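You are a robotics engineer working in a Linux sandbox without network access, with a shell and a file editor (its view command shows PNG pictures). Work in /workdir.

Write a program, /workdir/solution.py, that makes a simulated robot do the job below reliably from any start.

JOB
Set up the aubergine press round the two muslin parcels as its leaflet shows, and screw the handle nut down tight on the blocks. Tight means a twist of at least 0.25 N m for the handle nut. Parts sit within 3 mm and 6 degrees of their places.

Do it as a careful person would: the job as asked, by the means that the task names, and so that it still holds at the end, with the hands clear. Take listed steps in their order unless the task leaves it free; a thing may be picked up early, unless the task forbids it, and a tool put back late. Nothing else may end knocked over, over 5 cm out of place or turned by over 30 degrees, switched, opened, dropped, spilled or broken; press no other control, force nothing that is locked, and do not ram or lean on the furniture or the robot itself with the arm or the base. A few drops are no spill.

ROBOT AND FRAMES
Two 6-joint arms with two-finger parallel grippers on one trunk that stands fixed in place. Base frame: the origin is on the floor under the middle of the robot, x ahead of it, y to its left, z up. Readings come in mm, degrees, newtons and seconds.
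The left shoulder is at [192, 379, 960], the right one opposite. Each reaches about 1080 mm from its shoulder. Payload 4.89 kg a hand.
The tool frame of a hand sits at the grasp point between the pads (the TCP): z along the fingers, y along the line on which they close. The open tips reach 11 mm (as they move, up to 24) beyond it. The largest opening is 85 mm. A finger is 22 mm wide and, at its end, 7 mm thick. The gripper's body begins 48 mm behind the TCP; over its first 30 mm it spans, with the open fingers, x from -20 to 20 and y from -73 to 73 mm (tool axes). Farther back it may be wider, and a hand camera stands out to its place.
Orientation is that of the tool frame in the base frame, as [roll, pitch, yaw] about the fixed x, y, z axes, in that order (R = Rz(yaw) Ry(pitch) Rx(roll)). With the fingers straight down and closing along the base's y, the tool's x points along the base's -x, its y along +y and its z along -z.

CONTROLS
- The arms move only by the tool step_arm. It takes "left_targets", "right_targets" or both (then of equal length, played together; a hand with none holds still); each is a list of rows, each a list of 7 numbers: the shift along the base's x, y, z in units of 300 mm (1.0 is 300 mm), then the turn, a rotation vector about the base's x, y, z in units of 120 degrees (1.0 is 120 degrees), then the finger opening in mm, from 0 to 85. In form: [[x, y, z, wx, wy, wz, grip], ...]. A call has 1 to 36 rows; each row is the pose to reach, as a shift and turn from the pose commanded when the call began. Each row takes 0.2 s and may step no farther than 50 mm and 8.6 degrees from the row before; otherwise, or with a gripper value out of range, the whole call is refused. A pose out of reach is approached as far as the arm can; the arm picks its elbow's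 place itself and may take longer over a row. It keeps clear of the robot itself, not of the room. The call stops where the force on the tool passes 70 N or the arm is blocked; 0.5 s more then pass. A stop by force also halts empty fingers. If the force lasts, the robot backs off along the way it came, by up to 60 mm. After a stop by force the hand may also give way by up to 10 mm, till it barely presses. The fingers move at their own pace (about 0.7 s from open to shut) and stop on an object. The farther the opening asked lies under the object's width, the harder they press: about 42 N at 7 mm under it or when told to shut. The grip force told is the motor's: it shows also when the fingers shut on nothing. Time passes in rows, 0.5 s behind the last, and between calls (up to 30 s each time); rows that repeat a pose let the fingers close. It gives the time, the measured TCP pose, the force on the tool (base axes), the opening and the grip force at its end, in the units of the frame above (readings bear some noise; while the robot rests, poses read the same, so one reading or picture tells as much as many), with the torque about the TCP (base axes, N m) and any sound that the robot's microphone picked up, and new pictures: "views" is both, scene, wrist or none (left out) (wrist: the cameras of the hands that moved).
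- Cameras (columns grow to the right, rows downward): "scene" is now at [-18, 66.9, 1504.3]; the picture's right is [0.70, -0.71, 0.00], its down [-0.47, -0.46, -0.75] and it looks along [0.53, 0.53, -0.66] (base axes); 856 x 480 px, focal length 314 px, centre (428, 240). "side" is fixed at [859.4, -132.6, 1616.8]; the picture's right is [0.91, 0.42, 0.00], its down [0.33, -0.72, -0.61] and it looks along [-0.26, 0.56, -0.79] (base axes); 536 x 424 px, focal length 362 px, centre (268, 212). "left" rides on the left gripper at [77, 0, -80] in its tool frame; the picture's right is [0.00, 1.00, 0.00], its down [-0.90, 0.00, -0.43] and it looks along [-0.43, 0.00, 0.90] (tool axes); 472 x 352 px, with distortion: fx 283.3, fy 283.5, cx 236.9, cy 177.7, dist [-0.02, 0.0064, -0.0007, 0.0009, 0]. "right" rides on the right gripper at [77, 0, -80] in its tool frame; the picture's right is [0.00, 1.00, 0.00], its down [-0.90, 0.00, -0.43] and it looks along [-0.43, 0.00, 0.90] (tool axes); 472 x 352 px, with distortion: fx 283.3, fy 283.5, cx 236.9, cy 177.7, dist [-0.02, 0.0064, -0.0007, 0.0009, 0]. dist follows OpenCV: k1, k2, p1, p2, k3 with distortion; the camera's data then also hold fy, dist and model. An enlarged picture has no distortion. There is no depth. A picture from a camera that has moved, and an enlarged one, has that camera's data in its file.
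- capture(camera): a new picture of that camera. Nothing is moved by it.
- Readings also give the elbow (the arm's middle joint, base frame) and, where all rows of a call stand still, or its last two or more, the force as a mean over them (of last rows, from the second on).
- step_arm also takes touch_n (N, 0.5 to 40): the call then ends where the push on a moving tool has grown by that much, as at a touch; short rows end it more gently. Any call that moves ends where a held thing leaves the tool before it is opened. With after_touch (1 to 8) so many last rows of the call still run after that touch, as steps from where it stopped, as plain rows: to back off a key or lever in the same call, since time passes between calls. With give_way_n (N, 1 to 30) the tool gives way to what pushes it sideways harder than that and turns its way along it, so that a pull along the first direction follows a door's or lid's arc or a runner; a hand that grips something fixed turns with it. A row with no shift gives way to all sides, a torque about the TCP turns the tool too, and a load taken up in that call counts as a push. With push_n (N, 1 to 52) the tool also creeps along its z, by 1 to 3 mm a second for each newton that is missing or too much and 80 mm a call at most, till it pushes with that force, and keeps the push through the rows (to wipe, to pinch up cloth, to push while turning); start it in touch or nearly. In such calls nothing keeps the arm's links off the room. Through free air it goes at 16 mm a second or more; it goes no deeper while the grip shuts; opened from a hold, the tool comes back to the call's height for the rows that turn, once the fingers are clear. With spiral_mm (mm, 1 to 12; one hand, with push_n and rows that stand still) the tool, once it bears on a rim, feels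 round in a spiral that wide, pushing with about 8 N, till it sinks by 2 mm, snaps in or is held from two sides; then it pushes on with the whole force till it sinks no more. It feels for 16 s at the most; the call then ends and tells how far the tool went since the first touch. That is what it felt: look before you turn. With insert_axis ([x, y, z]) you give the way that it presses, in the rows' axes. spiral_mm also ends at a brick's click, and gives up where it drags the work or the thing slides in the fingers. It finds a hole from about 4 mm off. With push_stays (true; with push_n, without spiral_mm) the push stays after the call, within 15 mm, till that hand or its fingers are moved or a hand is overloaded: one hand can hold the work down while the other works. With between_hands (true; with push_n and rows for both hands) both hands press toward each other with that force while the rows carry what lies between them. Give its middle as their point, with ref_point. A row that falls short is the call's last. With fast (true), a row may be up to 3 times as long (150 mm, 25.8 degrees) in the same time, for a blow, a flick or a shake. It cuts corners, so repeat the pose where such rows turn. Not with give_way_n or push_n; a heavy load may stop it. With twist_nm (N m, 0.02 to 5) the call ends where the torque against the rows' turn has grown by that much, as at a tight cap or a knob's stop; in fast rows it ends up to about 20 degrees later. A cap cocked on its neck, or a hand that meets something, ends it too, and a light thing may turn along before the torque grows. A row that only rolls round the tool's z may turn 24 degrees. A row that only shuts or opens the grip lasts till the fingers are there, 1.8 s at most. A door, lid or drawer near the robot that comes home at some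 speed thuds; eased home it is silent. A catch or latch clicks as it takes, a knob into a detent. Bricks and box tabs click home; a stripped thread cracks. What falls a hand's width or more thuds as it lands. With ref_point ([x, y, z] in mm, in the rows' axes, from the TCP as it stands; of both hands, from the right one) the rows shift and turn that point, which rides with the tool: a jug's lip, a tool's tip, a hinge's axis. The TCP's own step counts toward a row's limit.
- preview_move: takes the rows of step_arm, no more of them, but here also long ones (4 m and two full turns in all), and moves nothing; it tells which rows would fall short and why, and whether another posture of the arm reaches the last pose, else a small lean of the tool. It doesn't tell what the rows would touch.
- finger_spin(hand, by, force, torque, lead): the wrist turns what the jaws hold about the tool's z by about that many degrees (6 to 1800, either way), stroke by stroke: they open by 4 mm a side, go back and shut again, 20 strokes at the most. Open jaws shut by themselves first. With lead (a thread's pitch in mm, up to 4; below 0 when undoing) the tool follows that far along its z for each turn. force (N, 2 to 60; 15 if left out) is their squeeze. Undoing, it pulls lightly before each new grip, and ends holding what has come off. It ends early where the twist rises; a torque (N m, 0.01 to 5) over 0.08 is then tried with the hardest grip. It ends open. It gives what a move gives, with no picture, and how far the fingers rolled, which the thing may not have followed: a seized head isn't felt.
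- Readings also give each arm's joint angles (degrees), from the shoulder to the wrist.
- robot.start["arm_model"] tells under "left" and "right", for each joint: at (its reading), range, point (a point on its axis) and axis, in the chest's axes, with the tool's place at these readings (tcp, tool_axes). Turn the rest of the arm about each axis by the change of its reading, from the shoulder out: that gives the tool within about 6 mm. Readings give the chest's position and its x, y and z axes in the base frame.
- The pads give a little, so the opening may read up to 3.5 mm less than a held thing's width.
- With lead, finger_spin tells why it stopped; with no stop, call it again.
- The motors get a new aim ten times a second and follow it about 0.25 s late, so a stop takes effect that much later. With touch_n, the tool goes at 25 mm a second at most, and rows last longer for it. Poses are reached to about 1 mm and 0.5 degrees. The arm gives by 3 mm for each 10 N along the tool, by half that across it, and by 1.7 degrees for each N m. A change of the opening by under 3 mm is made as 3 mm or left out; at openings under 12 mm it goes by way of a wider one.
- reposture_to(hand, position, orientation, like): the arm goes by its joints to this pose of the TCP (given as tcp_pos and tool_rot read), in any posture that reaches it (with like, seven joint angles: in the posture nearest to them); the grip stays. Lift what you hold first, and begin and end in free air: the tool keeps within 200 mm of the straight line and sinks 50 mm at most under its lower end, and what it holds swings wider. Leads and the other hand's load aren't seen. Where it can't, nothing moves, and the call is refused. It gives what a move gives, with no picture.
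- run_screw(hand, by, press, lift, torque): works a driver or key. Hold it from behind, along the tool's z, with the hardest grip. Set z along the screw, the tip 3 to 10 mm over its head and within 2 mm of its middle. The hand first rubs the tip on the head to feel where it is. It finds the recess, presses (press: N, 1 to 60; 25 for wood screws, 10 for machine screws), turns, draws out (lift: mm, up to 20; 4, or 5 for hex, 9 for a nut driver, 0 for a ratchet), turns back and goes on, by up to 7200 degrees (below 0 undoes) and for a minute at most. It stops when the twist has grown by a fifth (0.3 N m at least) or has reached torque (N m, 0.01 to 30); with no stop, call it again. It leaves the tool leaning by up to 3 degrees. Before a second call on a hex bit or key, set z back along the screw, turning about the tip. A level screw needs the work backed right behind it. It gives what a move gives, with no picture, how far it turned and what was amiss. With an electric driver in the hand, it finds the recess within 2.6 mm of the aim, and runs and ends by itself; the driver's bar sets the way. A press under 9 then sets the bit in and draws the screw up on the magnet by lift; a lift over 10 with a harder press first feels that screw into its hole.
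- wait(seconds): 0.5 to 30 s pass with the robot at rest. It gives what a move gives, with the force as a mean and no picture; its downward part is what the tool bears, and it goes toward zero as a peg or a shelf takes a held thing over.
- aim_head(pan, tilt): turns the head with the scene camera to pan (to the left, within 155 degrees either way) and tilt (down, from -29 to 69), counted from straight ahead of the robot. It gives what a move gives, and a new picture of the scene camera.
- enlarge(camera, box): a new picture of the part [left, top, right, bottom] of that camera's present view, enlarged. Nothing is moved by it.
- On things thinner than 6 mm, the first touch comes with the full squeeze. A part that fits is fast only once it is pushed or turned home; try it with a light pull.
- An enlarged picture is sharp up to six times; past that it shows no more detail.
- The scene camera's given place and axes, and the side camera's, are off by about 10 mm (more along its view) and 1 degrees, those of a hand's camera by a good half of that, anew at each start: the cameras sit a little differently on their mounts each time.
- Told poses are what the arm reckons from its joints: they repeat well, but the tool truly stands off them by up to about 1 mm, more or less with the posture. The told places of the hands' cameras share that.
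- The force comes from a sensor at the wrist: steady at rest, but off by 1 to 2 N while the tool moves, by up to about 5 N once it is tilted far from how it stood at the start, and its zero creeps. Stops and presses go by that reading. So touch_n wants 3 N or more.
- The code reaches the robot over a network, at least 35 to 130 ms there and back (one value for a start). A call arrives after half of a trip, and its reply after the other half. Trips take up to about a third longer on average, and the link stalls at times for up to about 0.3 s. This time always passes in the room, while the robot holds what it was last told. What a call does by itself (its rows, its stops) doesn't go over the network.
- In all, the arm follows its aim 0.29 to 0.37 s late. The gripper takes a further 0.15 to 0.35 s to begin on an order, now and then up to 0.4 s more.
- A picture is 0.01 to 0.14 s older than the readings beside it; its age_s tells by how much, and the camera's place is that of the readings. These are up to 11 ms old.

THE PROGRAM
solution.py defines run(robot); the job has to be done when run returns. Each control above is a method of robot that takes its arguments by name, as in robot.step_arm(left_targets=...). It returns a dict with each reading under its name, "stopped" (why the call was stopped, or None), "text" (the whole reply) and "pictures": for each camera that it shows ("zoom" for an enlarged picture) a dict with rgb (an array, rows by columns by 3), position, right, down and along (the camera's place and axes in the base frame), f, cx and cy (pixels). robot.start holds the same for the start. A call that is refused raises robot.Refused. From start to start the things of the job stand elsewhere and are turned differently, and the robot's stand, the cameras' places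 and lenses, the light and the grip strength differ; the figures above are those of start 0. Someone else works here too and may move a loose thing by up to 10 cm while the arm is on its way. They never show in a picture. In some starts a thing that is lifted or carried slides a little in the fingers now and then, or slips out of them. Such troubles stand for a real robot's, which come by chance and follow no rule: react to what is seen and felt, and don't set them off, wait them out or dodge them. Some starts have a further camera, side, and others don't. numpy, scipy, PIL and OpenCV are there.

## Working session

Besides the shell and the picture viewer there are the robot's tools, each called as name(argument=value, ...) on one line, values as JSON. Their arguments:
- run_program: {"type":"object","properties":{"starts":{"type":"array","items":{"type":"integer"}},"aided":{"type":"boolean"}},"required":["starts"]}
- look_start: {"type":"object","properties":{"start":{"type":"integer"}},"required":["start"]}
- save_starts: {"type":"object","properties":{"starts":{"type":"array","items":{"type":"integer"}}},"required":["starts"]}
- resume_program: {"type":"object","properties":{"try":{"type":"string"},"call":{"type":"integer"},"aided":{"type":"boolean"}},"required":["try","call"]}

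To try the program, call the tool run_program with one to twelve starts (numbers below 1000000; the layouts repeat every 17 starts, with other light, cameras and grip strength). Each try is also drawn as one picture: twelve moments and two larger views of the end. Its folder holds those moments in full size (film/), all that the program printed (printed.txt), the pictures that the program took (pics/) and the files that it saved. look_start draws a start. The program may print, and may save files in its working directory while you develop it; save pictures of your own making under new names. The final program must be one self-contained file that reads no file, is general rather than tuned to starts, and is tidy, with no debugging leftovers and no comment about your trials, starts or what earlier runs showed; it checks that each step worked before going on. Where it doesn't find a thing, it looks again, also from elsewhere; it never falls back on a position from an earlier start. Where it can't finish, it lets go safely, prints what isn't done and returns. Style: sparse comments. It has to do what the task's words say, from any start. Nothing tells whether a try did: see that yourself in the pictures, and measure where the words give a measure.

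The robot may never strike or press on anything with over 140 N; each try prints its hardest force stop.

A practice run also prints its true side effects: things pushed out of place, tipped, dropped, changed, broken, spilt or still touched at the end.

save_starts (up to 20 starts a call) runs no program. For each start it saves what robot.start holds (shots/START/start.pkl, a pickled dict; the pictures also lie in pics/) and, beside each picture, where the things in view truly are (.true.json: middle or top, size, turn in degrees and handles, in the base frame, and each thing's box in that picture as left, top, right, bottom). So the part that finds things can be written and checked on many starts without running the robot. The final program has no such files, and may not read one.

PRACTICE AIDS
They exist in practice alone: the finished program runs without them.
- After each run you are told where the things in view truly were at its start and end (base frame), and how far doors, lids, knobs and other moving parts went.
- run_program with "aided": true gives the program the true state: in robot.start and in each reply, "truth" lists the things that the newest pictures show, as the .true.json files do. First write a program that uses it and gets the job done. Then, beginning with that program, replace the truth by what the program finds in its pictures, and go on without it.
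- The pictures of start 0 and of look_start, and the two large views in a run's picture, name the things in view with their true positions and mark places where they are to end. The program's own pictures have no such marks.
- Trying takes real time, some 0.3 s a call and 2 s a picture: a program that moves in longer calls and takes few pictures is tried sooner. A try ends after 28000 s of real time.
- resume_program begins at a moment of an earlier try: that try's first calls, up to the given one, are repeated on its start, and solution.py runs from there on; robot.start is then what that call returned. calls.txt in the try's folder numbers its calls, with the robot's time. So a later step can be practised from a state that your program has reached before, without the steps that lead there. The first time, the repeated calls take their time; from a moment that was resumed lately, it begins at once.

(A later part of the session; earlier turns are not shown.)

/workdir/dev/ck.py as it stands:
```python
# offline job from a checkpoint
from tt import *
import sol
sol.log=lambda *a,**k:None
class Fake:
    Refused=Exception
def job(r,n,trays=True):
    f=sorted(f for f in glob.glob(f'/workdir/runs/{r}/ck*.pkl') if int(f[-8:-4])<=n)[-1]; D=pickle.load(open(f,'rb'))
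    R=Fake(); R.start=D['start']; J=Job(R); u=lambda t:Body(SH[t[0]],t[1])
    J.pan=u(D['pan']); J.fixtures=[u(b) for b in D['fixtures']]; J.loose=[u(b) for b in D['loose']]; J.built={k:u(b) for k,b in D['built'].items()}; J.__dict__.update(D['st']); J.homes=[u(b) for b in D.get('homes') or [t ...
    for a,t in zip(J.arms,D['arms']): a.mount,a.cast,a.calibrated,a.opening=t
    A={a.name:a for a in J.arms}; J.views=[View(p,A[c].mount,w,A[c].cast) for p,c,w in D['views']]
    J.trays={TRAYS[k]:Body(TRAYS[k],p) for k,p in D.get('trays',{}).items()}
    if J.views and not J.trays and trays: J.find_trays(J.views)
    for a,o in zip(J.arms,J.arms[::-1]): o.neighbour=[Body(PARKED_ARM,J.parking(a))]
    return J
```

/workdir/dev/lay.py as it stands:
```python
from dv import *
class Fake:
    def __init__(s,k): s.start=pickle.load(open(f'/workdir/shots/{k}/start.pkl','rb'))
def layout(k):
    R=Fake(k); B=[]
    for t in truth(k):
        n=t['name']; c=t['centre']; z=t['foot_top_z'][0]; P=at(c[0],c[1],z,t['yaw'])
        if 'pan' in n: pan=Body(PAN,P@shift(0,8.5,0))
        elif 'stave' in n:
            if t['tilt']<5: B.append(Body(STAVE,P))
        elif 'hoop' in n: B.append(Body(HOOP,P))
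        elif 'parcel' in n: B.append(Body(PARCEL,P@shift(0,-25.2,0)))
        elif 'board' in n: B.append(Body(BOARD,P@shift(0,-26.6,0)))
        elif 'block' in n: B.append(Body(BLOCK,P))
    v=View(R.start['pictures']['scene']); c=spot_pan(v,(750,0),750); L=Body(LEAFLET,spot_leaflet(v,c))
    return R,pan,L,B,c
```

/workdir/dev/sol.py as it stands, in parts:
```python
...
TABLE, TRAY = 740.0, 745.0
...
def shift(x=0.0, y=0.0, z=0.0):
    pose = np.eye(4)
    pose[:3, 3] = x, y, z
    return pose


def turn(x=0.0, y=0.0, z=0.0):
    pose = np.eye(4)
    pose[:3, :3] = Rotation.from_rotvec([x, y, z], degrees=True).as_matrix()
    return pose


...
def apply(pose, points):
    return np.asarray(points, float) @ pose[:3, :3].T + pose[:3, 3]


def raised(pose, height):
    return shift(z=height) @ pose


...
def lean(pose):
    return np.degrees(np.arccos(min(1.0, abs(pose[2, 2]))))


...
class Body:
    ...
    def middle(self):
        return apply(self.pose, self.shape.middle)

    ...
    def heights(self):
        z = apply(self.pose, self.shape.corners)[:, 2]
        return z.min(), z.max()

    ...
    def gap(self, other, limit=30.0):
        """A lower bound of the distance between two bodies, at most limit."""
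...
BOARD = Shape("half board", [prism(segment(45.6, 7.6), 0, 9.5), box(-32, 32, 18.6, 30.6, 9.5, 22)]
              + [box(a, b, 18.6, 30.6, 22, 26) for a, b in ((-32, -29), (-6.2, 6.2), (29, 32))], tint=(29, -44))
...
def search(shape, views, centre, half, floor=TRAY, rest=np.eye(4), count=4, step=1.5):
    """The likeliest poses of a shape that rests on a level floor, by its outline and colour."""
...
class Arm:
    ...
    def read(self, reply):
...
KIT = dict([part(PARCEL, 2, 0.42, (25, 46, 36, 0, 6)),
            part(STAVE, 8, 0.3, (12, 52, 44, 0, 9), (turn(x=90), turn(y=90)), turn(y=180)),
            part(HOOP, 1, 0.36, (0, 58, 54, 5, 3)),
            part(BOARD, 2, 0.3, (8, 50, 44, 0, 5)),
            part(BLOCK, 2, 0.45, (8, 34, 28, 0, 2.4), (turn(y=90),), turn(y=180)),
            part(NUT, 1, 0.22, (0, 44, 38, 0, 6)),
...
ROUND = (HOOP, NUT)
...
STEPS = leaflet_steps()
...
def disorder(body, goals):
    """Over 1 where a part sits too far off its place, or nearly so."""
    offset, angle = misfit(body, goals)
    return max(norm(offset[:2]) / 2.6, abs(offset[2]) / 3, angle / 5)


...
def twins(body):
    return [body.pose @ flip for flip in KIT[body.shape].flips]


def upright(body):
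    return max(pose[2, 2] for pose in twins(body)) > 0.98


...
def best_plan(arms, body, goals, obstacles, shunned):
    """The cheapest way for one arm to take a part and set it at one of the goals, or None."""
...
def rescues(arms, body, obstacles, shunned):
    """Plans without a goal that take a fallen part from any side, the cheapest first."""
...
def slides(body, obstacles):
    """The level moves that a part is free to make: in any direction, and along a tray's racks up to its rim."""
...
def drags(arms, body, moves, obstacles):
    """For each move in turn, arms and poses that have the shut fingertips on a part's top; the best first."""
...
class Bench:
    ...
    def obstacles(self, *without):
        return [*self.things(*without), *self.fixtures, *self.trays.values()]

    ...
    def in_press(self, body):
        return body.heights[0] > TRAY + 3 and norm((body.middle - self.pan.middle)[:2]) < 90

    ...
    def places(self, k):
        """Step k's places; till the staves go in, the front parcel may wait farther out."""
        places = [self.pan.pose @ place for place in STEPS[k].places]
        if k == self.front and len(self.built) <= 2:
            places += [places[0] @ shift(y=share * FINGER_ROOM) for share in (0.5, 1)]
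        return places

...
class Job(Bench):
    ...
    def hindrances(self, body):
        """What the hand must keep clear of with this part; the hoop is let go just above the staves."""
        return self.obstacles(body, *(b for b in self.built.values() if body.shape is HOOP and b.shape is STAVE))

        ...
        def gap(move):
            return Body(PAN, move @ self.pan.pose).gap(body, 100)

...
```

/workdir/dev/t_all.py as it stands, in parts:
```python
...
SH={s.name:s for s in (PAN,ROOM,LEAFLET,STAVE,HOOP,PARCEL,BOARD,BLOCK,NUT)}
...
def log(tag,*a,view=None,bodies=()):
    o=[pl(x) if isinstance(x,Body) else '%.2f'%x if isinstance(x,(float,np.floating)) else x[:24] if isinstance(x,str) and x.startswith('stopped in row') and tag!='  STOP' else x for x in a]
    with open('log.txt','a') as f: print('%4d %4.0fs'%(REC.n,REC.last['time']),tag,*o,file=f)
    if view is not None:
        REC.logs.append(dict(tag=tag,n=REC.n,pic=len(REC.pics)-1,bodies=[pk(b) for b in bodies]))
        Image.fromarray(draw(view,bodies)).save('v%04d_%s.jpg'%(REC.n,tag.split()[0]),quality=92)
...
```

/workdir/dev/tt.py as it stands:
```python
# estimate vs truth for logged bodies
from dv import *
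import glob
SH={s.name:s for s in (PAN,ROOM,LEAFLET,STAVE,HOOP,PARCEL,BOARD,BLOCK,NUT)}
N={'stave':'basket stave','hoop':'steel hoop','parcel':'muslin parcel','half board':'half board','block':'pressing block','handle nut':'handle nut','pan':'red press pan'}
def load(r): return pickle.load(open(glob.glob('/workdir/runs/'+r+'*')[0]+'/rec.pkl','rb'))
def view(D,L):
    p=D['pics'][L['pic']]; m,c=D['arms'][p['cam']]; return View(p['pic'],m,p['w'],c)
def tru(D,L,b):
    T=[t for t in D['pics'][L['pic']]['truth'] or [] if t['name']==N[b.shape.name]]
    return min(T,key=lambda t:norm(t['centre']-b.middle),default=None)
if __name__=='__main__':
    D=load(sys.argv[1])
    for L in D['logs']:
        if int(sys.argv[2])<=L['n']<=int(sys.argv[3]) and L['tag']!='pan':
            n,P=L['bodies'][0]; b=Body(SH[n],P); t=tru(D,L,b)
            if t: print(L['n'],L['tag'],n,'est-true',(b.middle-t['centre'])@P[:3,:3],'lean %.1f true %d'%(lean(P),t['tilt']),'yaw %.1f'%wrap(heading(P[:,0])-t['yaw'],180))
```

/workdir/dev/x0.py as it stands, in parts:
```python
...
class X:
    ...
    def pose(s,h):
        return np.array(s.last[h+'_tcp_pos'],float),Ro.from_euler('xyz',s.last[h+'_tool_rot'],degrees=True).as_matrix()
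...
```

```bash
cd /workdir/dev; cat build.sh; cat ed.py; cat dv.py | head -30; cat > o2.py <<'E'
from ck import *
import time
J=job('047_start78',290)
b=[b for b in J.loose if b.shape is BOARD and lean(b.pose)>10][0]
P=inv(J.pan.pose)@b.pose
print(P.round(2)); print('heights',np.array(b.heights)-TABLE)
for name,p in dict(tipA=(45,7.6,4.7),tipB=(-45,7.6,4.7),round=(0,45.6,4.7),ribA=(32,24.6,26),ribB=(-32,24.6,26)).items(): q=apply(P,p); print(name,q.round(1),norm(q[:2]).round(1))
others=J.obstacles(b)
x,y,z=np.eye(3)
K=KIT[BOARD]
extra=[((0,39,4.75),z,9.5),((0,13,4.75),z,9.5)]+[((s*a,c,4.75),z,9.5) for s in(-1,1) for a,c in((38,13),(18,36),(20,13))]+[((0,24.6,21),y,12)]+[((s*30,24.6,20),y,12) for s in(-1,1)]+[((s*28,21.5,4.7),y,28.5) for s in (-1,1)]
for c in K.clamps+extra:
    KIT[BOARD]=K._replace(clamps=[c]); t=time.time()
    R=list(islice(rescues(J.ready,b,others,Counter()),5))
    print(c,'closing z %.2f'%(b.pose[:3,:3]@c[1])[2],len(R),[(r.arm.name,round(lean(b.pose@r.grasp.pose)),round(r.cost,1),r.opening) for r in R[:3]],'%.1fs'%(time.time()-t))
E
./build.sh dev/rec.py; python3 o2.py
```

```text
#!/bin/bash
# build.sh [extra test file]
cd /workdir; cat src/[a-y]_*.py > dev/sol.py; cat dev/sol.py $1 > solution.py
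def sub(f,a,b):
    f='/workdir/'+f; s=open(f).read(); assert s.count(a)==1,(f,s.count(a),a); open(f,'w').write(s.replace(a,b))
def cut(f,a,b,new):
    f='/workdir/'+f; s=open(f).read(); i=s.index(a); j=s.index(b,i) if b else len(s); open(f,'w').write(s[:i]+new+s[j:])
A,B,C,D,E,F=['src/'+n+'.py' for n in('a_shapes','b_vision','c_search','d_arm','e_grasps','f_job')]
import sys,pickle,time;sys.path.insert(0,'/workdir');sys.path.insert(0,'/workdir/dev')
from sol import *
from mont import mont
from tr import truth
np.set_printoptions(precision=2,suppress=True,linewidth=200)
def draw(v,bodies,k=1,col=(0,255,0),gam=1):
    im=cv2.resize((255*(v.rgb/255)**gam).astype(np.uint8),None,fx=k,fy=k,interpolation=cv2.INTER_CUBIC)
    for b in bodies:
        e=moved_edges(b.pose,b.shape.edges);s=v.pose[:3,3]-e[:,:3]
        a,c=(e[:,6:9]*s).sum(1)>0,(e[:,9:12]*s).sum(1)>0
        e=e[np.where(e[:,12]>0,a!=c,a|c)]
        e=e[v.shows(e[:,:3],[o for o in bodies if o.shape is not LEAFLET])]
        for u in (v.project(e[:,:3])[0]+.5)*k-.5: cv2.circle(im,(int(u[0]*16),int(u[1]*16)),9,col,-1,cv2.LINE_AA,4)
    return im
def pl(b): return '%s(%.1f,%.1f,%.1f|%.1f lean %.1f)'%(b.shape.name,*b.middle,heading(b.pose[:,0]),lean(b.pose))
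[[  0.88   0.07   0.48 -12.52]
 [  0.26   0.77  -0.59  11.03]
 [ -0.41   0.64   0.65  91.83]
 [  0.     0.     0.     1.  ]]
heights [ 78.43 141.37]
tipA [29.7 25.6 81.5] 39.2
tipB [-49.2   2.5 118. ] 49.3
round [ -7.   43.2 124.1] 43.7
ribA [ 29.7  22.7 111.5] 37.4
ribB [-26.5   6.3 137.5] 27.2
((0, 26.6, 4.7), array([0., 1., 0.]), 38) closing z 0.64 0 [] 0.1s
((0, 24.6, 17), array([1., 0., 0.]), 64) closing z -0.41 0 [] 0.3s
((0, 24.6, 13), array([0., 0., 1.]), 26) closing z 0.65 0 [] 0.3s
((-17, 24.6, 17), array([0., 1., 0.]), 12) closing z 0.64 0 [] 0.2s
((-31, 24.6, 13), array([0., 0., 1.]), 26) closing z 0.65 0 [] 0.3s
((17, 24.6, 17), array([0., 1., 0.]), 12) closing z 0.64 0 [] 0.1s
((31, 24.6, 13), array([0., 0., 1.]), 26) closing z 0.65 0 [] 0.3s
((0, 39, 4.75), array([0., 0., 1.]), 9.5) closing z 0.65 0 [] 0.2s
((0, 13, 4.75), array([0., 0., 1.]), 9.5) closing z 0.65 0 [] 0.3s
((-38, 13, 4.75), array([0., 0., 1.]), 9.5) closing z 0.65 0 [] 0.2s
((-18, 36, 4.75), array([0., 0., 1.]), 9.5) closing z 0.65 4 [('right', 41, np.float64(3.8), 16.5), ('right', 41, np.float64(4.0), 16.5), ('left', 41, np.float64(5.1), 16.5)] 0.4s
((-20, 13, 4.75), array([0., 0., 1.]), 9.5) closing z 0.65 0 [] 0.3s
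((38, 13, 4.75), array([0., 0., 1.]), 9.5) closing z 0.65 0 [] 0.4s
((18, 36, 4.75), array([0., 0., 1.]), 9.5) closing z 0.65 0 [] 0.3s
((20, 13, 4.75), array([0., 0., 1.]), 9.5) closing z 0.65 0 [] 0.3s
((0, 24.6, 21), array([0., 1., 0.]), 12) closing z 0.64 0 [] 0.1s
((-30, 24.6, 20), array([0., 1., 0.]), 12) closing z 0.64 0 [] 0.1s
((30, 24.6, 20), array([0., 1., 0.]), 12) closing z 0.64 0 [] 0.1s
((-28, 21.5, 4.7), array([0., 1., 0.]), 28.5) closing z 0.64 0 [] 0.1s
((28, 21.5, 4.7), array([0., 1., 0.]), 28.5) closing z 0.64 0 [] 0.1s
```

```bash
cd /workdir/dev; head -c 1500 sim.py; python3 -c "import mujoco" ; python3 -c "import pybullet"; nproc; cat > o3.py <<'E'
from tt import *
import os,re
for r in sorted(os.listdir('/workdir/runs')):
    f=f'/workdir/runs/{r}/log.txt'
    if not os.path.exists(f) or not os.path.exists(f'/workdir/runs/{r}/rec.pkl'): continue
    T=open(f).read()
    if 'DROP' in T or 'left the tool' not in T and 'slipped out' not in T: continue
    L=T.split('\n'); cks=sorted(glob.glob(f'/workdir/runs/{r}/ck*.pkl'))
    try: D=pickle.load(open(cks[-1],'rb')); Fr=D['st']['frame']; pan=D['pan'][1]; R=pickle.load(open(f'/workdir/runs/{r}/rec.pkl','rb')); C={c[0]:c for c in R['calls']}
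    except Exception as e: continue
    I=inv(Fr)
    for i,l in enumerate(L):
        if 'STOP' in l and 'left the tool' in l:
            n=int(l.split()[0]); h='left' if 'left hand' in l else 'right'
            plan=[m for m in L[:i] if ' plan ' in m or ' rescue ' in m]
            nm=re.search(r'(stave|hoop|parcel|half board|block|handle nut)',plan[-1]).group(1) if plan else '?'
            p=np.array(C[n][3][h+'_tcp_pos']); q=apply(I,p)
            fnd=[m for m in L[i:] if ' found '+nm in m or 'in press '+nm in m and 'lean 0.' not in m]
            e=re.search(r'\(([-\d.]+),([-\d.]+),([-\d.]+)\|[-\d.]+ lean ([\d.]+)',fnd[0]) if fnd else None
            e=np.array(e.groups(),float) if e else None
            print(r,n,nm,'at',q.round(),'press %.0f'%norm(p[:2]-pan[:2,3]),'->',*([] if e is None else [apply(I,e[:3]).round(),'L%.0f'%e[3],'run %.0f'%norm(e[:2]-p[:2]),'press %.0f'%norm(e[:2]-pan[:2,3])]),open(f'/workdir/runs/{r}/printed.txt').read().strip().split('\n')[-1][:8])
E
python3 o3.py
```

```text
# kinematic dry run of the planning on the layouts
import sys;sys.path.insert(0,'/workdir/dev')
import sol
from lay import *
sol.log=lambda *a,**k:None
NUTPOS={}
def dry(k,dpan=(0,0)):
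    R,pan,L,B,c=layout(k); J=Job(R); t=time.time()
    J.find_press(); J.pan=pan; J.loose=B
    pan.pose=shift(*dpan)@pan.pose
    for x in truth(k):
        if 'stave' in x['name'] and x['tilt']>5: B.append(Body(STAVE,at(*x['centre'][:2],TABLE,x['yaw'])@KIT[STAVE].rests[1]))
    B.append(Body(NUT,J.frame@at(365,-105,5,30)))
    def spots(shape):
        reach=norm((shape.corners-shape.middle)[:,:2],axis=1).max()+12; S=[]
        grid=ground(J.pan.middle,240,20,TABLE+10).reshape(-1,3); room=np.min([b.distance(grid) for b in J.obstacles()],axis=0)
        for s in sorted(grid[room>reach+15,:2],key=lambda p:norm(p-J.pan.middle[:2])+.3*norm(p)):
            l=apply(inv(J.frame),np.r_[s,0])
            if l[1]>-160+reach and (abs(l[0])<115-reach or l[1]>165+reach) and all(norm(s-q)>45 for q in S): S.append(s)
        return S[:10]
    J.stops=lambda sh,*w:[at(*s,TABLE,y)@shift(*-sh.middle[:2]) for s in spots(sh) for y in range(0,360,30)]; J.seek=lambda s:None
    for a in J.arms:
        n=sum(any((p@CAMERA)[2,2]<-.72 for p in a.viewpoints(pan.pose[:3,3]+25*UP,d,[pan,*J.fixtures],aim)) for d,*aim in ((250, 0, 0), (330, 10, 22), (330, 10, -22), (250, 0, 0), (380, -14, 0), (300, 14, 0)))
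        a.calibrated=n>=5
    o=['+'.join(a.name[0] for a in J.ready)]
    for a in J.arms:
        a.travel=lambd2
015_start9 379 half board at [-26. -41. 149.] press 24 -> NOT DONE
017_start15 166 stave at [ 10. -70. 168.] press 53 -> [216.   3.  21.] L90 run 218 press 214 NOT DONE
018_start15 301 half board at [ 57.  36. 173.] press 33 -> [228.  38.  18.] L0 run 170 press 202 NOT DONE
018_start15 346 half board at [166.  42. 209.] press 140 -> [228.  38.  18.] L0 run 62 press 202 NOT DONE
019_start12 93 stave at [-161.  -80.  162.] press 159 -> [-70. -19.  61.] L1 run 110 press 53 NOT DONE
019_start12 251 stave at [-361.  156.  162.] press 384 -> [-417.  184.    6.] L90 run 62 press 447 NOT DONE
019_start2 221 half board at [227.  27. 209.] press 242 -> [298.  13.  18.] L0 run 72 press 314 tight 16
019_start2 254 half board at [-15.  10. 174.] press 33 -> [-14.  70.  91.] L1 run 60 press 27 tight 16
019_start8 65 parcel at [184.  76. 109.] press 156 -> [ 51. -30.  51.] L1 run 170 press 26 NOT DONE
020_start12 111 stave at [-161.   86.  250.] press 175 -> [-284.   66.   22.] L79 run 125 press 279 NOT DONE
020_start8 108 stave at [-208.  -70.  170.] press 267 -> [-277.  -65.   55.] L0 run 68 press 332 tight 16
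024_start28 78 stave at [-280.  105.  165.] press 367 -> [-279.  103.   55.] L0 run 2 press 366 tight 16
034_start35 77 stave at [-128.  108.  166.] press 175 -> [-139.  116.   54.] L16 run 14 press 189 NOT DONE
034_start35 102 stave at [-95.  88. 324.] press 136 -> [-274.  117.   55.] L0 run 181 press 307 NOT DONE
034_start39 418 parcel at [342. 103.  94.] press 354 -> [318. 105.  30.] L1 run 24 press 331 TimeoutE
034_start39 1120 parcel at [178.  80. 237.] press 189 -> [207. 111.  34.] L8 run 43 press 224 TimeoutE
034_start41 182 stave at [-92. -10. 177.] press 109 -> [-214.   19.   18.] L84 run 126 press 212 tight 16
034_start41 291 block at [124. -40. 197.] press 161 -> [143. -50.  17.] L0 run 22 press 183 tight 16
034_start43 139 stave at [-285.   96.  166.] press 316 -> [-308.  182.   14.] L81 run 90 press 380 tight 16
037_start35 254 stave at [100.   2. 150.] press 88 -> [113.   3.  60.] L27 run 13 press 101 NOT DONE
040_start48 178 stave at [-71.  -4. 323.] press 87 -> [-44.  87.   4.] L90 run 95 press 131 tight []
040_start49 77 parcel at [389. 102. 112.] press 349 -> [376.  99.  31.] L1 run 13 press 336 tight []
040_start53 63 parcel at [ 95.  -7. 229.] press 109 -> [94. 19. 29.] L47 run 26 press 111 NOT DONE
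040_start53 310 parcel at [201.  98. 100.] press 238 -> [216.  90.  24.] L84 run 17 press 248 NOT DONE
040_start54 63 parcel at [357. 105. 113.] press 348 -> [336. 110.  31.] L2 run 22 press 328 tight []
040_start54 205 stave at [-225.  -32.  172.] press 252 -> [-179.   45.   54.] L0 run 89 press 194 tight []
044_start64 178 stave at [-174.  -45.  166.] press 189 -> [-204.   15.   20.] L90 run 67 press 188 tight []
044_start64 322 block at [115.  -6. 198.] press 158 -> [211.  34.  14.] L90 run 104 press 238 tight []
044_start65 249 half board at [ 60. -27. 208.] press 76 -> [110. -10.  18.] L90 run 53 press 128 tight []
044_start67 50 parcel at [ 28.  54. 120.] press 56 -> [ 95. 133.  19.] L89 run 104 press 160 tight []
044_start67 184 stave at [-325.  138.  166.] press 353 -> [-409.  139.   22.] L80 run 83 press 432 tight []
044_start67 313 half board at [326.  75. 111.] press 332 -> [326.  76.  18.] L0 run 1 press 332 tight []
044_start68 221 stave at [-473.  133.  200.] press 342 -> [-518.  143.   25.] L90 run 46 press 388 tight []
046_start78 160 stave at [-27. -95. 246.] press 130 -> TimeoutETraceback (most recent call last):
  File "<string>", line 1, in <module>
    import pybullet
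ModuleNotFoundError: No module named 'pybullet'
```

```bash
cd /workdir/dev; python3 -c "import mujoco; print(mujoco.__version__)"; cat > paths.py <<'E'
# loaded travels of recorded runs
from ck import *
import os,re
OUT=[]
for r in sorted(os.listdir('/workdir/runs')):
    if r[:3] not in('040','044'): continue
    if not os.path.exists(f'/workdir/runs/{r}/rec.pkl'): continue
    R=pickle.load(open(f'/workdir/runs/{r}/rec.pkl','rb')); C=R['calls']
    holds=[L for L in R['logs'] if L['tag']=='hold']
    last={}
    def pose(o,h):
        P=shift(*o[h+'_tcp_pos']); P[:3,:3]=Rotation.from_euler('xyz',o[h+'_tool_rot'],degrees=True).as_matrix(); return P
    prev=None; segs={}
    for n,k,kw,o in C:
        if k=='step_arm' and prev is not None:
            key=[x for x in kw if x.endswith('targets')][0]; h=key.split('_')[0]
            if prev[h+'_gripper_force']>5 and o[h+'_gripper_force']>5 and o[h+'_gripper_width']>5 and 'twist_nm' not in kw and 'touch_n' not in kw:
                P=pose(prev,h); rows=np.array(kw[key])
                W=[P]+[shift(*(P[:3,3]+300*x[:3]))@turn(*120*x[3:6])@shift(*-P[:3,3])@P for x in rows]
                if norm(W[-1][:3,3]-P[:3,3])>20:
                    H=min(holds,key=lambda L:abs(L['n']-n) if R['pics'][L['pic']]['cam']==h else 999)
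                    if abs(H['n']-n)<4:
                        ref=[c for c in C if c[0]<=H['n'] and h+'_tcp_pos' in c[3]][-1][3]
                        OUT.append(dict(run=r,n=n,hand=h,shape=H['bodies'][0][0],load=inv(pose(ref,h))@H['bodies'][0][1],way=np.array(W),dt=(o['time']-prev['time'])))
        if 'left_tcp_pos' in o: prev=o
pickle.dump(OUT,open('paths.pkl','wb'))
print(len(OUT))
Fr={}
for name in ('parcel','stave','hoop','half board','block','handle nut'):
    Y=[];Z=[];V=[];lo=[]
    for p in OUT:
        if p['shape']==name:
            if p['run'] not in Fr: Fr[p['run']]=pickle.load(open(sorted(glob.glob(f"/workdir/runs/{p['run']}/ck*.pkl"))[-1],'rb'))['st']['frame']
            B=[Body(SH[name],w@p['load']) for w in p['way']]
            M=apply(inv(Fr[p['run']]),np.array([b.middle for b in B])); Y+=list(M[:,1]); Z+=[b.heights[0]-TABLE for b in B]; V+=list(norm(np.diff(M,axis=0)[:,:2],axis=1)*5)
    print(name,len(Y),'y',np.percentile(Y,[0,2,10,50,90]).round(),'bottom',np.percentile(Z,[10,50,90,98,100]).round(),'v',np.percentile(V,[10,50,90]).round())
E
python3 paths.py
```

```text
3.10.0
834
parcel 1481 y [-109.  -70.  -28.   87.  122.] bottom [ 35.  72. 180. 210. 232.] v [  0.  47. 189.]
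stave 5064 y [-194. -134.  -79.   36.  144.] bottom [ 35.  68. 158. 189. 268.] v [  0.  59. 201.]
hoop 621 y [-77. -75. -66. -22.  32.] bottom [ 35. 194. 194. 195. 195.] v [  0.  35. 137.]
half board 1323 y [-109.  -99.  -46.   32.   68.] bottom [ 35. 130. 163. 197. 224.] v [  0.  47. 208.]
block 1101 y [-131. -110.  -77.  -38.   35.] bottom [ 35. 134. 169. 169. 173.] v [  0.   0. 199.]
handle nut 622 y [-107. -106.  -94.  -37.   27.] bottom [ 35. 179. 179. 179. 179.] v [  0.  62. 208.]
```

```bash
cd /workdir/dev; cat > mj.py <<'E'
# rough drop model from my own shapes
from ck import *
import mujoco
def pieces(shape):
    out=[];P=shape.corners; idx=list(shape.first)+[len(shape.planes)]
    for a,b in zip(idx,idx[1:]):
        pl=shape.planes[a:b]; d=(P@pl[:,:3].T+pl[:,3]).max(1); out.append(P[d<0.02])
    return out
PC={}
def drop(J,body,vel,spin,seconds=2.5,fr=0.6):
    assets={};W=[]
    def geoms(sh,dens=700):
        if sh not in PC: PC[sh]=pieces(sh)
        s=''
        for i,p in enumerate(PC[sh]):
            nm='m%d_%d'%(id(sh),i); assets[nm]='<mesh name="%s" vertex="%s"/>'%(nm,' '.join('%.5f'%x for x in (p/1000).ravel()))
            s+='<geom type="mesh" mesh="%s" density="%d"/>'%(nm,dens)
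        return s
    def pq(P):
        q=Rotation.from_matrix(P[:3,:3]).as_quat(); return 'pos="%f %f %f" quat="%f %f %f %f"'%(*P[:3,3]/1000,q[3],*q[:3])
    W.append('<body %s><geom type="box" pos="0 0.145 -0.02" size="0.665 0.335 0.02"/></body>'%pq(J.frame))
    for t in J.trays.values():
        a,b,_=t.shape.corners.max(0)/1000
        W.append('<body %s>%s<geom type="box" pos="0 0 0" size="%f %f 0.005"/></body>'%(pq(t.pose),geoms(t.shape),a,b))
    for b in [J.pan,*J.fixtures[1:],*J.built.values()]: W.append('<body %s>%s</body>'%(pq(b.pose),geoms(b.shape)))
    free=[body]+[b for b in J.loose if norm((b.middle-body.middle)[:2])<260]
    for b in free: W.append('<body %s><freejoint/>%s</body>'%(pq(raised(b.pose,.2)),geoms(b.shape,5000 if b.shape in ROUND else 700)))
    X='<mujoco><option timestep="0.001" cone="elliptic"/><default><geom friction="%f 0.005 0.0003" condim="6" solref="0.006 0.7"/></default><asset>%s</asset><worldbody><geom type="plane" size="3 3 .1"/>%s</worldbody></mujoco>'%(fr,''.join(assets.values()),''.join(W))
    m=mujoco.MjModel.from_xml_string(X); d=mujoco.MjData(m)
    d.qvel[:3]=np.array(vel)/1000; d.qvel[3:6]=spin
    for k in range(int(seconds*10)):
        mujoco.mj_step(m,d,100)
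        if k>3 and abs(d.qvel).max()<.03 or d.qpos[2]<.5: break
    out=[]
    for i,b in enumerate(free):
        q=d.qpos[7*i:7*i+7]; P=shift(*q[:3]*1000); P[:3,:3]=Rotation.from_quat([*q[4:],q[3]]).as_matrix(); out.append(P)
    return free,out
JC={}
def world(p):
    key=p['run'],p['n']
    J=job(p['run'],p['n'],False); sh=SH[p['shape']]
    cand=[b for b in J.loose if b.shape is sh]
    first=[q for q in PATHS if q['run']==p['run'] and q['shape']==p['shape'] and p['n']-8<q['n']<=p['n']][0]
    m=Body(sh,first['way'][0]@first['load']).middle
    if cand: J.loose.remove(min(cand,key=lambda b:norm((b.middle-m)[:2])))
    return J
PATHS=pickle.load(open('paths.pkl','rb'))
if __name__=='__main__':
    rnd=np.random.default_rng(int(sys.argv[1])); N=int(sys.argv[2]); OUT=[]
    wts=np.array([len(p['way']) for p in PATHS],float); wts/=wts.sum(); t=time.time()
    for it in range(N):
        i=rnd.choice(len(PATHS),p=wts); p=PATHS[i]; J=world(p)
        k=rnd.integers(1,len(p['way'])); s=rnd.random(); a,b=p['way'][k-1],p['way'][k]
        P=b.copy(); P[:3,3]=a[:3,3]+s*(b-a)[:3,3]; body=Body(SH[p['shape']],P@p['load'])
        if min(map(body.gap,J.obstacles()))<0: continue
        free,out=drop(J,body,(b-a)[:3,3]*5,rnd.normal(size=3)*.8)
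        OUT.append(dict(i=i,start=body.pose,end=out[0],others=[(b.pose,o) for b,o in zip(free[1:],out[1:]) if norm(b.pose-o)>4]))
    pickle.dump(OUT,open('drops%s.pkl'%sys.argv[1],'wb')); print(len(OUT),time.time()-t)
E
(python3 mj.py 1 500 & python3 mj.py 2 500; wait) 2>&1 | tail -5
cat > mj2.py <<'E'
from mj import *
from collections import defaultdict
S=defaultdict(Counter)
for f in sys.argv[1:]:
  for d in pickle.load(open(f,'rb')):
    p=PATHS[d['i']]; sh=SH[p['shape']]; b=Body(sh,d['end']); a=Body(sh,d['start'])
    if p['run'] not in JC: JC[p['run']]=pickle.load(open(sorted(glob.glob(f"/workdir/runs/{p['run']}/ck*.pkl"))[-1],'rb'))
    D=JC[p['run']]; r=norm((b.middle-D['pan'][1][:3,3])[:2]); y=apply(inv(D['st']['frame']),a.middle)[1]
    c='floor' if b.middle[2]<700 else 'press' if r<90 and b.heights[0]>TRAY+3 else 'upright' if upright(b) else 'fallen'
    S[p['shape']][c]+=1; S[p['shape']]['knock']+=bool(d['others']); S[p['shape']]['run']+=norm((b.middle-a.middle)[:2]); S[p['shape']]['n']+=1
    if c=='floor': print(p['shape'],apply(inv(D['st']['frame']),a.middle).round(),'bottom %.0f'%(a.heights[0]-TABLE))
for k,v in S.items(): v['run']=round(v['run']/v['n']); print(k,dict(v))
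E
python3 mj2.py drops1.pkl drops2.pkl
```

```text
497 56.574498891830444
498 58.295151710510254
stave [ -58. -143.  115.] bottom 65
stave [ -99. -128.  183.] bottom 133
parcel [ 52. -10. 255.] bottom 224
stave [ -16. -158.  143.] bottom 93
handle nut [ 22.  35. 197.] bottom 179
stave [-158.  -69.  274.] bottom 224
parcel [ 33. -32. 256.] bottom 226
stave [-289. -125.  162.] bottom 112
parcel [  1. -75. 242.] bottom 216
stave [ -65. -175.  156.] bottom 106
stave [-113. -118.  140.] bottom 90
parcel {'fallen': 98, 'knock': 143, 'run': 48, 'n': 148, 'upright': 20, 'press': 27, 'floor': 3}
stave {'fallen': 370, 'knock': 218, 'run': 55, 'n': 506, 'floor': 7, 'upright': 72, 'press': 57}
half board {'press': 38, 'knock': 48, 'run': 15, 'n': 128, 'upright': 68, 'fallen': 22}
handle nut {'upright': 33, 'knock': 0, 'run': 39, 'n': 59, 'fallen': 17, 'floor': 1, 'press': 8}
block {'fallen': 22, 'knock': 15, 'run': 19, 'n': 99, 'press': 25, 'upright': 52}
hoop {'press': 13, 'knock': 12, 'run': 16, 'n': 55, 'upright': 34, 'fallen': 8}
```

```bash
cd /workdir/dev; cat > mj3.py <<'E'
# planner coverage on modelled drops:  mj3.py FILE [filter shape] [only stuck file]
from mj import *
from collections import defaultdict
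def scene(d):
    p=PATHS[d['i']]; J=world(p); b=Body(SH[p['shape']],d['end'])
    for a,o in d['others']:
        for l in J.loose:
            if norm(l.pose-a)<1e-6 and Body(l.shape,o).middle[2]>700: l.pose=o
    J.loose.append(b); return J,b
def judge(J,b):
    if b.middle[2]<700: return 'floor'
    ks=[k for k,s in enumerate(STEPS) if s.shape is b.shape and k not in J.built]
    if any(disorder(b,J.places(k))<1 for k in ks): return 'placed'
    oth=J.hindrances(b)
    if upright(b) and best_plan(J.ready,b,twins(b),oth,Counter()): return 'take'
    if next(rescues(J.ready,b,J.obstacles(b),Counter()),None): return 'rescue'
    return 'stuck'
if __name__=='__main__':
    Dr=pickle.load(open(sys.argv[1],'rb')); S=defaultdict(Counter); t=time.time()
    for d in Dr:
        if len(sys.argv)>2 and (d.get('verdict')!='stuck' or sys.argv[2] not in('all',PATHS[d['i']]['shape'])): continue
        J,b=scene(d); d['inpress']=bool(J.in_press(b))
        v=judge(J,b); S[b.shape.name,'press' if d['inpress'] else 'out'][v]+=1
        if len(sys.argv)<3: d['verdict']=v
    if len(sys.argv)<3: pickle.dump(Dr,open(sys.argv[1],'wb'))
    for k in sorted(S): print(k,dict(S[k]))
    print(time.time()-t)
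E
export OMP_NUM_THREADS=1 OPENBLAS_NUM_THREADS=1; (python3 mj3.py drops1.pkl > m1.txt 2>&1 & python3 mj3.py drops2.pkl > m2.txt 2>&1; wait); cat m1.txt m2.txt
```

```text
('block', 'out') {'rescue': 7, 'take': 24}
('block', 'press') {'rescue': 13, 'placed': 1}
('half board', 'out') {'take': 34, 'rescue': 8, 'stuck': 4}
('half board', 'press') {'placed': 4, 'rescue': 5, 'take': 7}
('handle nut', 'out') {'take': 20, 'rescue': 9, 'floor': 1}
('handle nut', 'press') {'rescue': 4, 'take': 1}
('hoop', 'out') {'take': 21, 'rescue': 5}
('hoop', 'press') {'rescue': 1, 'placed': 2, 'take': 4}
('parcel', 'out') {'rescue': 50, 'take': 7, 'stuck': 10, 'floor': 1}
('parcel', 'press') {'take': 10, 'rescue': 2, 'stuck': 1}
('stave', 'out') {'rescue': 172, 'floor': 4, 'take': 30, 'stuck': 10}
('stave', 'press') {'stuck': 1, 'rescue': 12, 'take': 13}
157.3930914402008
('block', 'out') {'take': 28, 'rescue': 15}
('block', 'press') {'rescue': 7, 'take': 4}
('half board', 'out') {'take': 34, 'stuck': 2, 'rescue': 8}
('half board', 'press') {'take': 10, 'stuck': 1, 'rescue': 7, 'placed': 4}
('handle nut', 'out') {'rescue': 8, 'take': 13}
('handle nut', 'press') {'take': 2, 'rescue': 1}
('hoop', 'out') {'take': 13, 'rescue': 3}
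('hoop', 'press') {'rescue': 4, 'take': 1, 'placed': 1}
('parcel', 'out') {'stuck': 3, 'rescue': 35, 'take': 13, 'floor': 2}
('parcel', 'press') {'stuck': 2, 'rescue': 4, 'take': 8}
('stave', 'out') {'rescue': 179, 'take': 42, 'stuck': 8, 'floor': 3}
('stave', 'press') {'rescue': 18, 'take': 14}
160.7707793712616
```

```bash
cd /workdir/dev; cat > mj4.py <<'E'
from mj3 import *
for f in sys.argv[1:]:
  for n,d in enumerate(pickle.load(open(f,'rb'))):
    if d['verdict']!='stuck': continue
    J,b=scene(d); t=time.time(); v=judge(J,b)
    if v!='stuck': print(f,n,b.shape.name,'now',v); continue
    others=J.obstacles(b); dr=None
    if b.heights[0]<TRAY+10:
        fr=lambda m:any(rescues(J.ready,Body(b.shape,shift(*m)@b.pose),others,Counter()))
        dr=next(drags(J.ready,b,filter(fr,sorted(slides(b,others),key=lambda m:-min(Body(b.shape,shift(*m)@b.pose).gap(o,50) for o in others))),others),None)
    print(f,n,b.shape.name,len(J.built),apply(inv(J.frame),b.middle).round(),'press %.0f'%norm((b.middle-J.pan.middle)[:2]),'low %.0f'%(b.heights[0]-TABLE),'axes z',b.pose[2,:3].round(1),'near',[o.shape.name for o in others if b.gap(o)<6],'DRAG' if dr else 'STUCK','%.0fs'%(time.time()-t),flush=True)
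E
export OMP_NUM_THREADS=1 OPENBLAS_NUM_THREADS=1; (python3 mj4.py drops1.pkl > m1.txt 2>&1 & python3 mj4.py drops2.pkl > m2.txt 2>&1; wait); cat m1.txt m2.txt
```

```text
drops1.pkl 42 stave 8 [ -6. -26.  32.] press 62 low 26 axes z [ 0. -1.  0.] near ['pan', 'stave'] STUCK 3s
drops1.pkl 60 half board 12 [122.  -4.  13.] press 135 low -0 axes z [ 0.1 -0.8 -0.6] near ['tray'] DRAG 11s
drops1.pkl 74 parcel 0 [ 15. 127.  18.] press 121 low -0 axes z [ 0. -1.  0.] near ['pan'] DRAG 3s
drops1.pkl 93 stave 2 [-199.   68.   24.] press 212 low 5 axes z [-0.  -1.  -0.3] near ['hoop', 'tray'] DRAG 8s
drops1.pkl 99 half board 12 [100. -21.  12.] press 126 low -0 axes z [ 0.  -0.7 -0.7] near ['pan', 'block', 'tray'] DRAG 15s
drops1.pkl 106 parcel 1 [82. 51. 29.] press 108 low -0 axes z [ 0.1 -0.7  0.7] near ['pan', 'tray'] DRAG 7s
drops1.pkl 108 parcel 0 [295. 164.  27.] press 304 low -0 axes z [ 0.3 -0.9 -0.4] near ['tray'] STUCK 4s
drops1.pkl 155 parcel 0 [134.  10.  24.] press 112 low -0 axes z [-0.1  1.  -0.2] near ['pan', 'tray'] DRAG 5s
drops1.pkl 184 stave 4 [-406.  157.   14.] press 386 low -0 axes z [ 0.5  0.9 -0. ] near ['tray'] STUCK 8s
drops1.pkl 201 stave 9 [124.  22.  12.] press 109 low -0 axes z [-0.3  1.   0. ] near ['pan', 'tray'] DRAG 13s
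drops1.pkl 209 stave 6 [-193.  214.   16.] press 286 low -0 axes z [ 1.  0. -0.] near [] DRAG 6s
drops1.pkl 261 stave 5 [-272.   88.   25.] press 239 low 19 axes z [ 0.  1. -0.] near ['stave', 'tray'] STUCK 1s
drops1.pkl 264 parcel 1 [  8. -54.  55.] press 43 low 25 axes z [-0.   0.6  0.8] near ['pan'] STUCK 1s
drops1.pkl 269 parcel 1 [98. 83. 18.] press 108 low -0 axes z [ 0.1 -1.   0. ] near ['pan'] DRAG 7s
drops1.pkl 277 parcel 0 [-70. 161.  18.] press 168 low -0 axes z [0. 1. 0.] near [] DRAG 3s
drops1.pkl 311 parcel 0 [102. -31.  29.] press 108 low -0 axes z [ 0.   0.8 -0.6] near ['pan'] DRAG 9s
drops1.pkl 354 parcel 1 [106.   7.  25.] press 123 low -0 axes z [0.  0.9 0.3] near ['pan', 'half board', 'tray'] DRAG 7s
drops1.pkl 379 parcel 1 [138.  23.  23.] press 115 low -0 axes z [ 0.  -1.   0.3] near ['pan', 'tray'] DRAG 5s
drops1.pkl 399 stave 4 [-308.  146.   18.] press 292 low 4 axes z [ 0.3 -1.  -0.1] near ['leaflet', 'tray'] DRAG 5s
drops1.pkl 409 half board 11 [129.  52.  20.] press 150 low -0 axes z [-0.1  0.7 -0.7] near ['tray'] DRAG 10s
drops1.pkl 414 stave 4 [-367.  291.    6.] press 463 low -0 axes z [0. 1. 0.] near ['room'] STUCK 13s
drops1.pkl 435 parcel 1 [302.  67.  34.] press 327 low 5 axes z [0.  0.7 0.7] near ['half board'] DRAG 5s
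drops1.pkl 462 half board 12 [122.  -2.  12.] press 135 low -0 axes z [ 0.  -0.8 -0.6] near ['tray'] DRAG 11s
drops1.pkl 469 stave 4 [-130.  -14.    6.] press 141 low -0 axes z [ 0. -1. -0.] near ['tray'] DRAG 13s
drops1.pkl 475 stave 2 [108. -60.   6.] press 120 low -0 axes z [ 0. -1.  0.] near ['tray'] DRAG 11s
drops1.pkl 479 stave 3 [-394.   22.    6.] press 425 low -0 axes z [-0.  1. -0.] near ['tray'] DRAG 5s
drops2.pkl 3 parcel 0 [211. 156.  25.] press 280 low -0 axes z [ 0.   0.9 -0.3] near ['tray'] STUCK 5s
drops2.pkl 7 stave 3 [-212.  -10.   27.] press 209 low 5 axes z [0.3 0.9 0.2] near ['hoop'] DRAG 27s
drops2.pkl 26 parcel 1 [287.  52.  35.] press 284 low 5 axes z [-0.   0.6  0.8] near ['half board', 'half board'] DRAG 5s
drops2.pkl 28 parcel 1 [-18.  16.  55.] press 28 low 25 axes z [-0.   0.6  0.8] near ['pan'] STUCK 0s
drops2.pkl 52 half board 11 [-27.  49. 116.] press 34 low 78 axes z [-0.4  0.5  0.8] near ['pan', 'parcel', 'stave', 'stave', 'hoop'] STUCK 1s
drops2.pkl 67 half board 12 [118.  -7.  12.] press 130 low -0 axes z [-0.  -0.7 -0.7] near ['tray'] DRAG 14s
drops2.pkl 105 half board 11 [-66. -51.  12.] press 109 low -0 axes z [ 0.  -0.7 -0.7] near ['pan'] DRAG 19s
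drops2.pkl 142 stave 7 [-239.  224.   13.] press 318 low -0 axes z [-0.2  1.   0.1] near ['leaflet', 'tray'] STUCK 5s
drops2.pkl 146 stave 6 [102. 163.  14.] press 135 low -0 axes z [-0.5  0.8  0. ] near ['pan', 'leaflet'] STUCK 16s
drops2.pkl 185 parcel 0 [171.  76.  33.] press 239 low 5 axes z [-0.   0.8  0.6] near ['half board'] STUCK 5s
drops2.pkl 252 parcel 1 [  1. -32.  55.] press 27 low 25 axes z [0.  0.7 0.8] near ['pan'] STUCK 0s
drops2.pkl 314 stave 2 [-225.  176.   21.] press 298 low 1 axes z [ 0.2 -1.   0.2] near ['stave', 'tray'] DRAG 5s
drops2.pkl 315 stave 2 [-254.  123.   26.] press 236 low 5 axes z [0.7 0.7 0.1] near ['stave', 'tray'] STUCK 27s
drops2.pkl 318 stave 8 [-82.   9.   6.] press 107 low -0 axes z [ 0. -1. -0.] near ['pan', 'tray'] DRAG 10s
drops2.pkl 409 stave 8 [-101.  -37.   22.] press 118 low -0 axes z [ 0.8 -0.5  0.1] near ['pan', 'tray'] DRAG 13s
drops2.pkl 450 stave 2 [-271.  269.    6.] press 351 low -0 axes z [-0. -1. -0.] near ['room'] DRAG 3s
```

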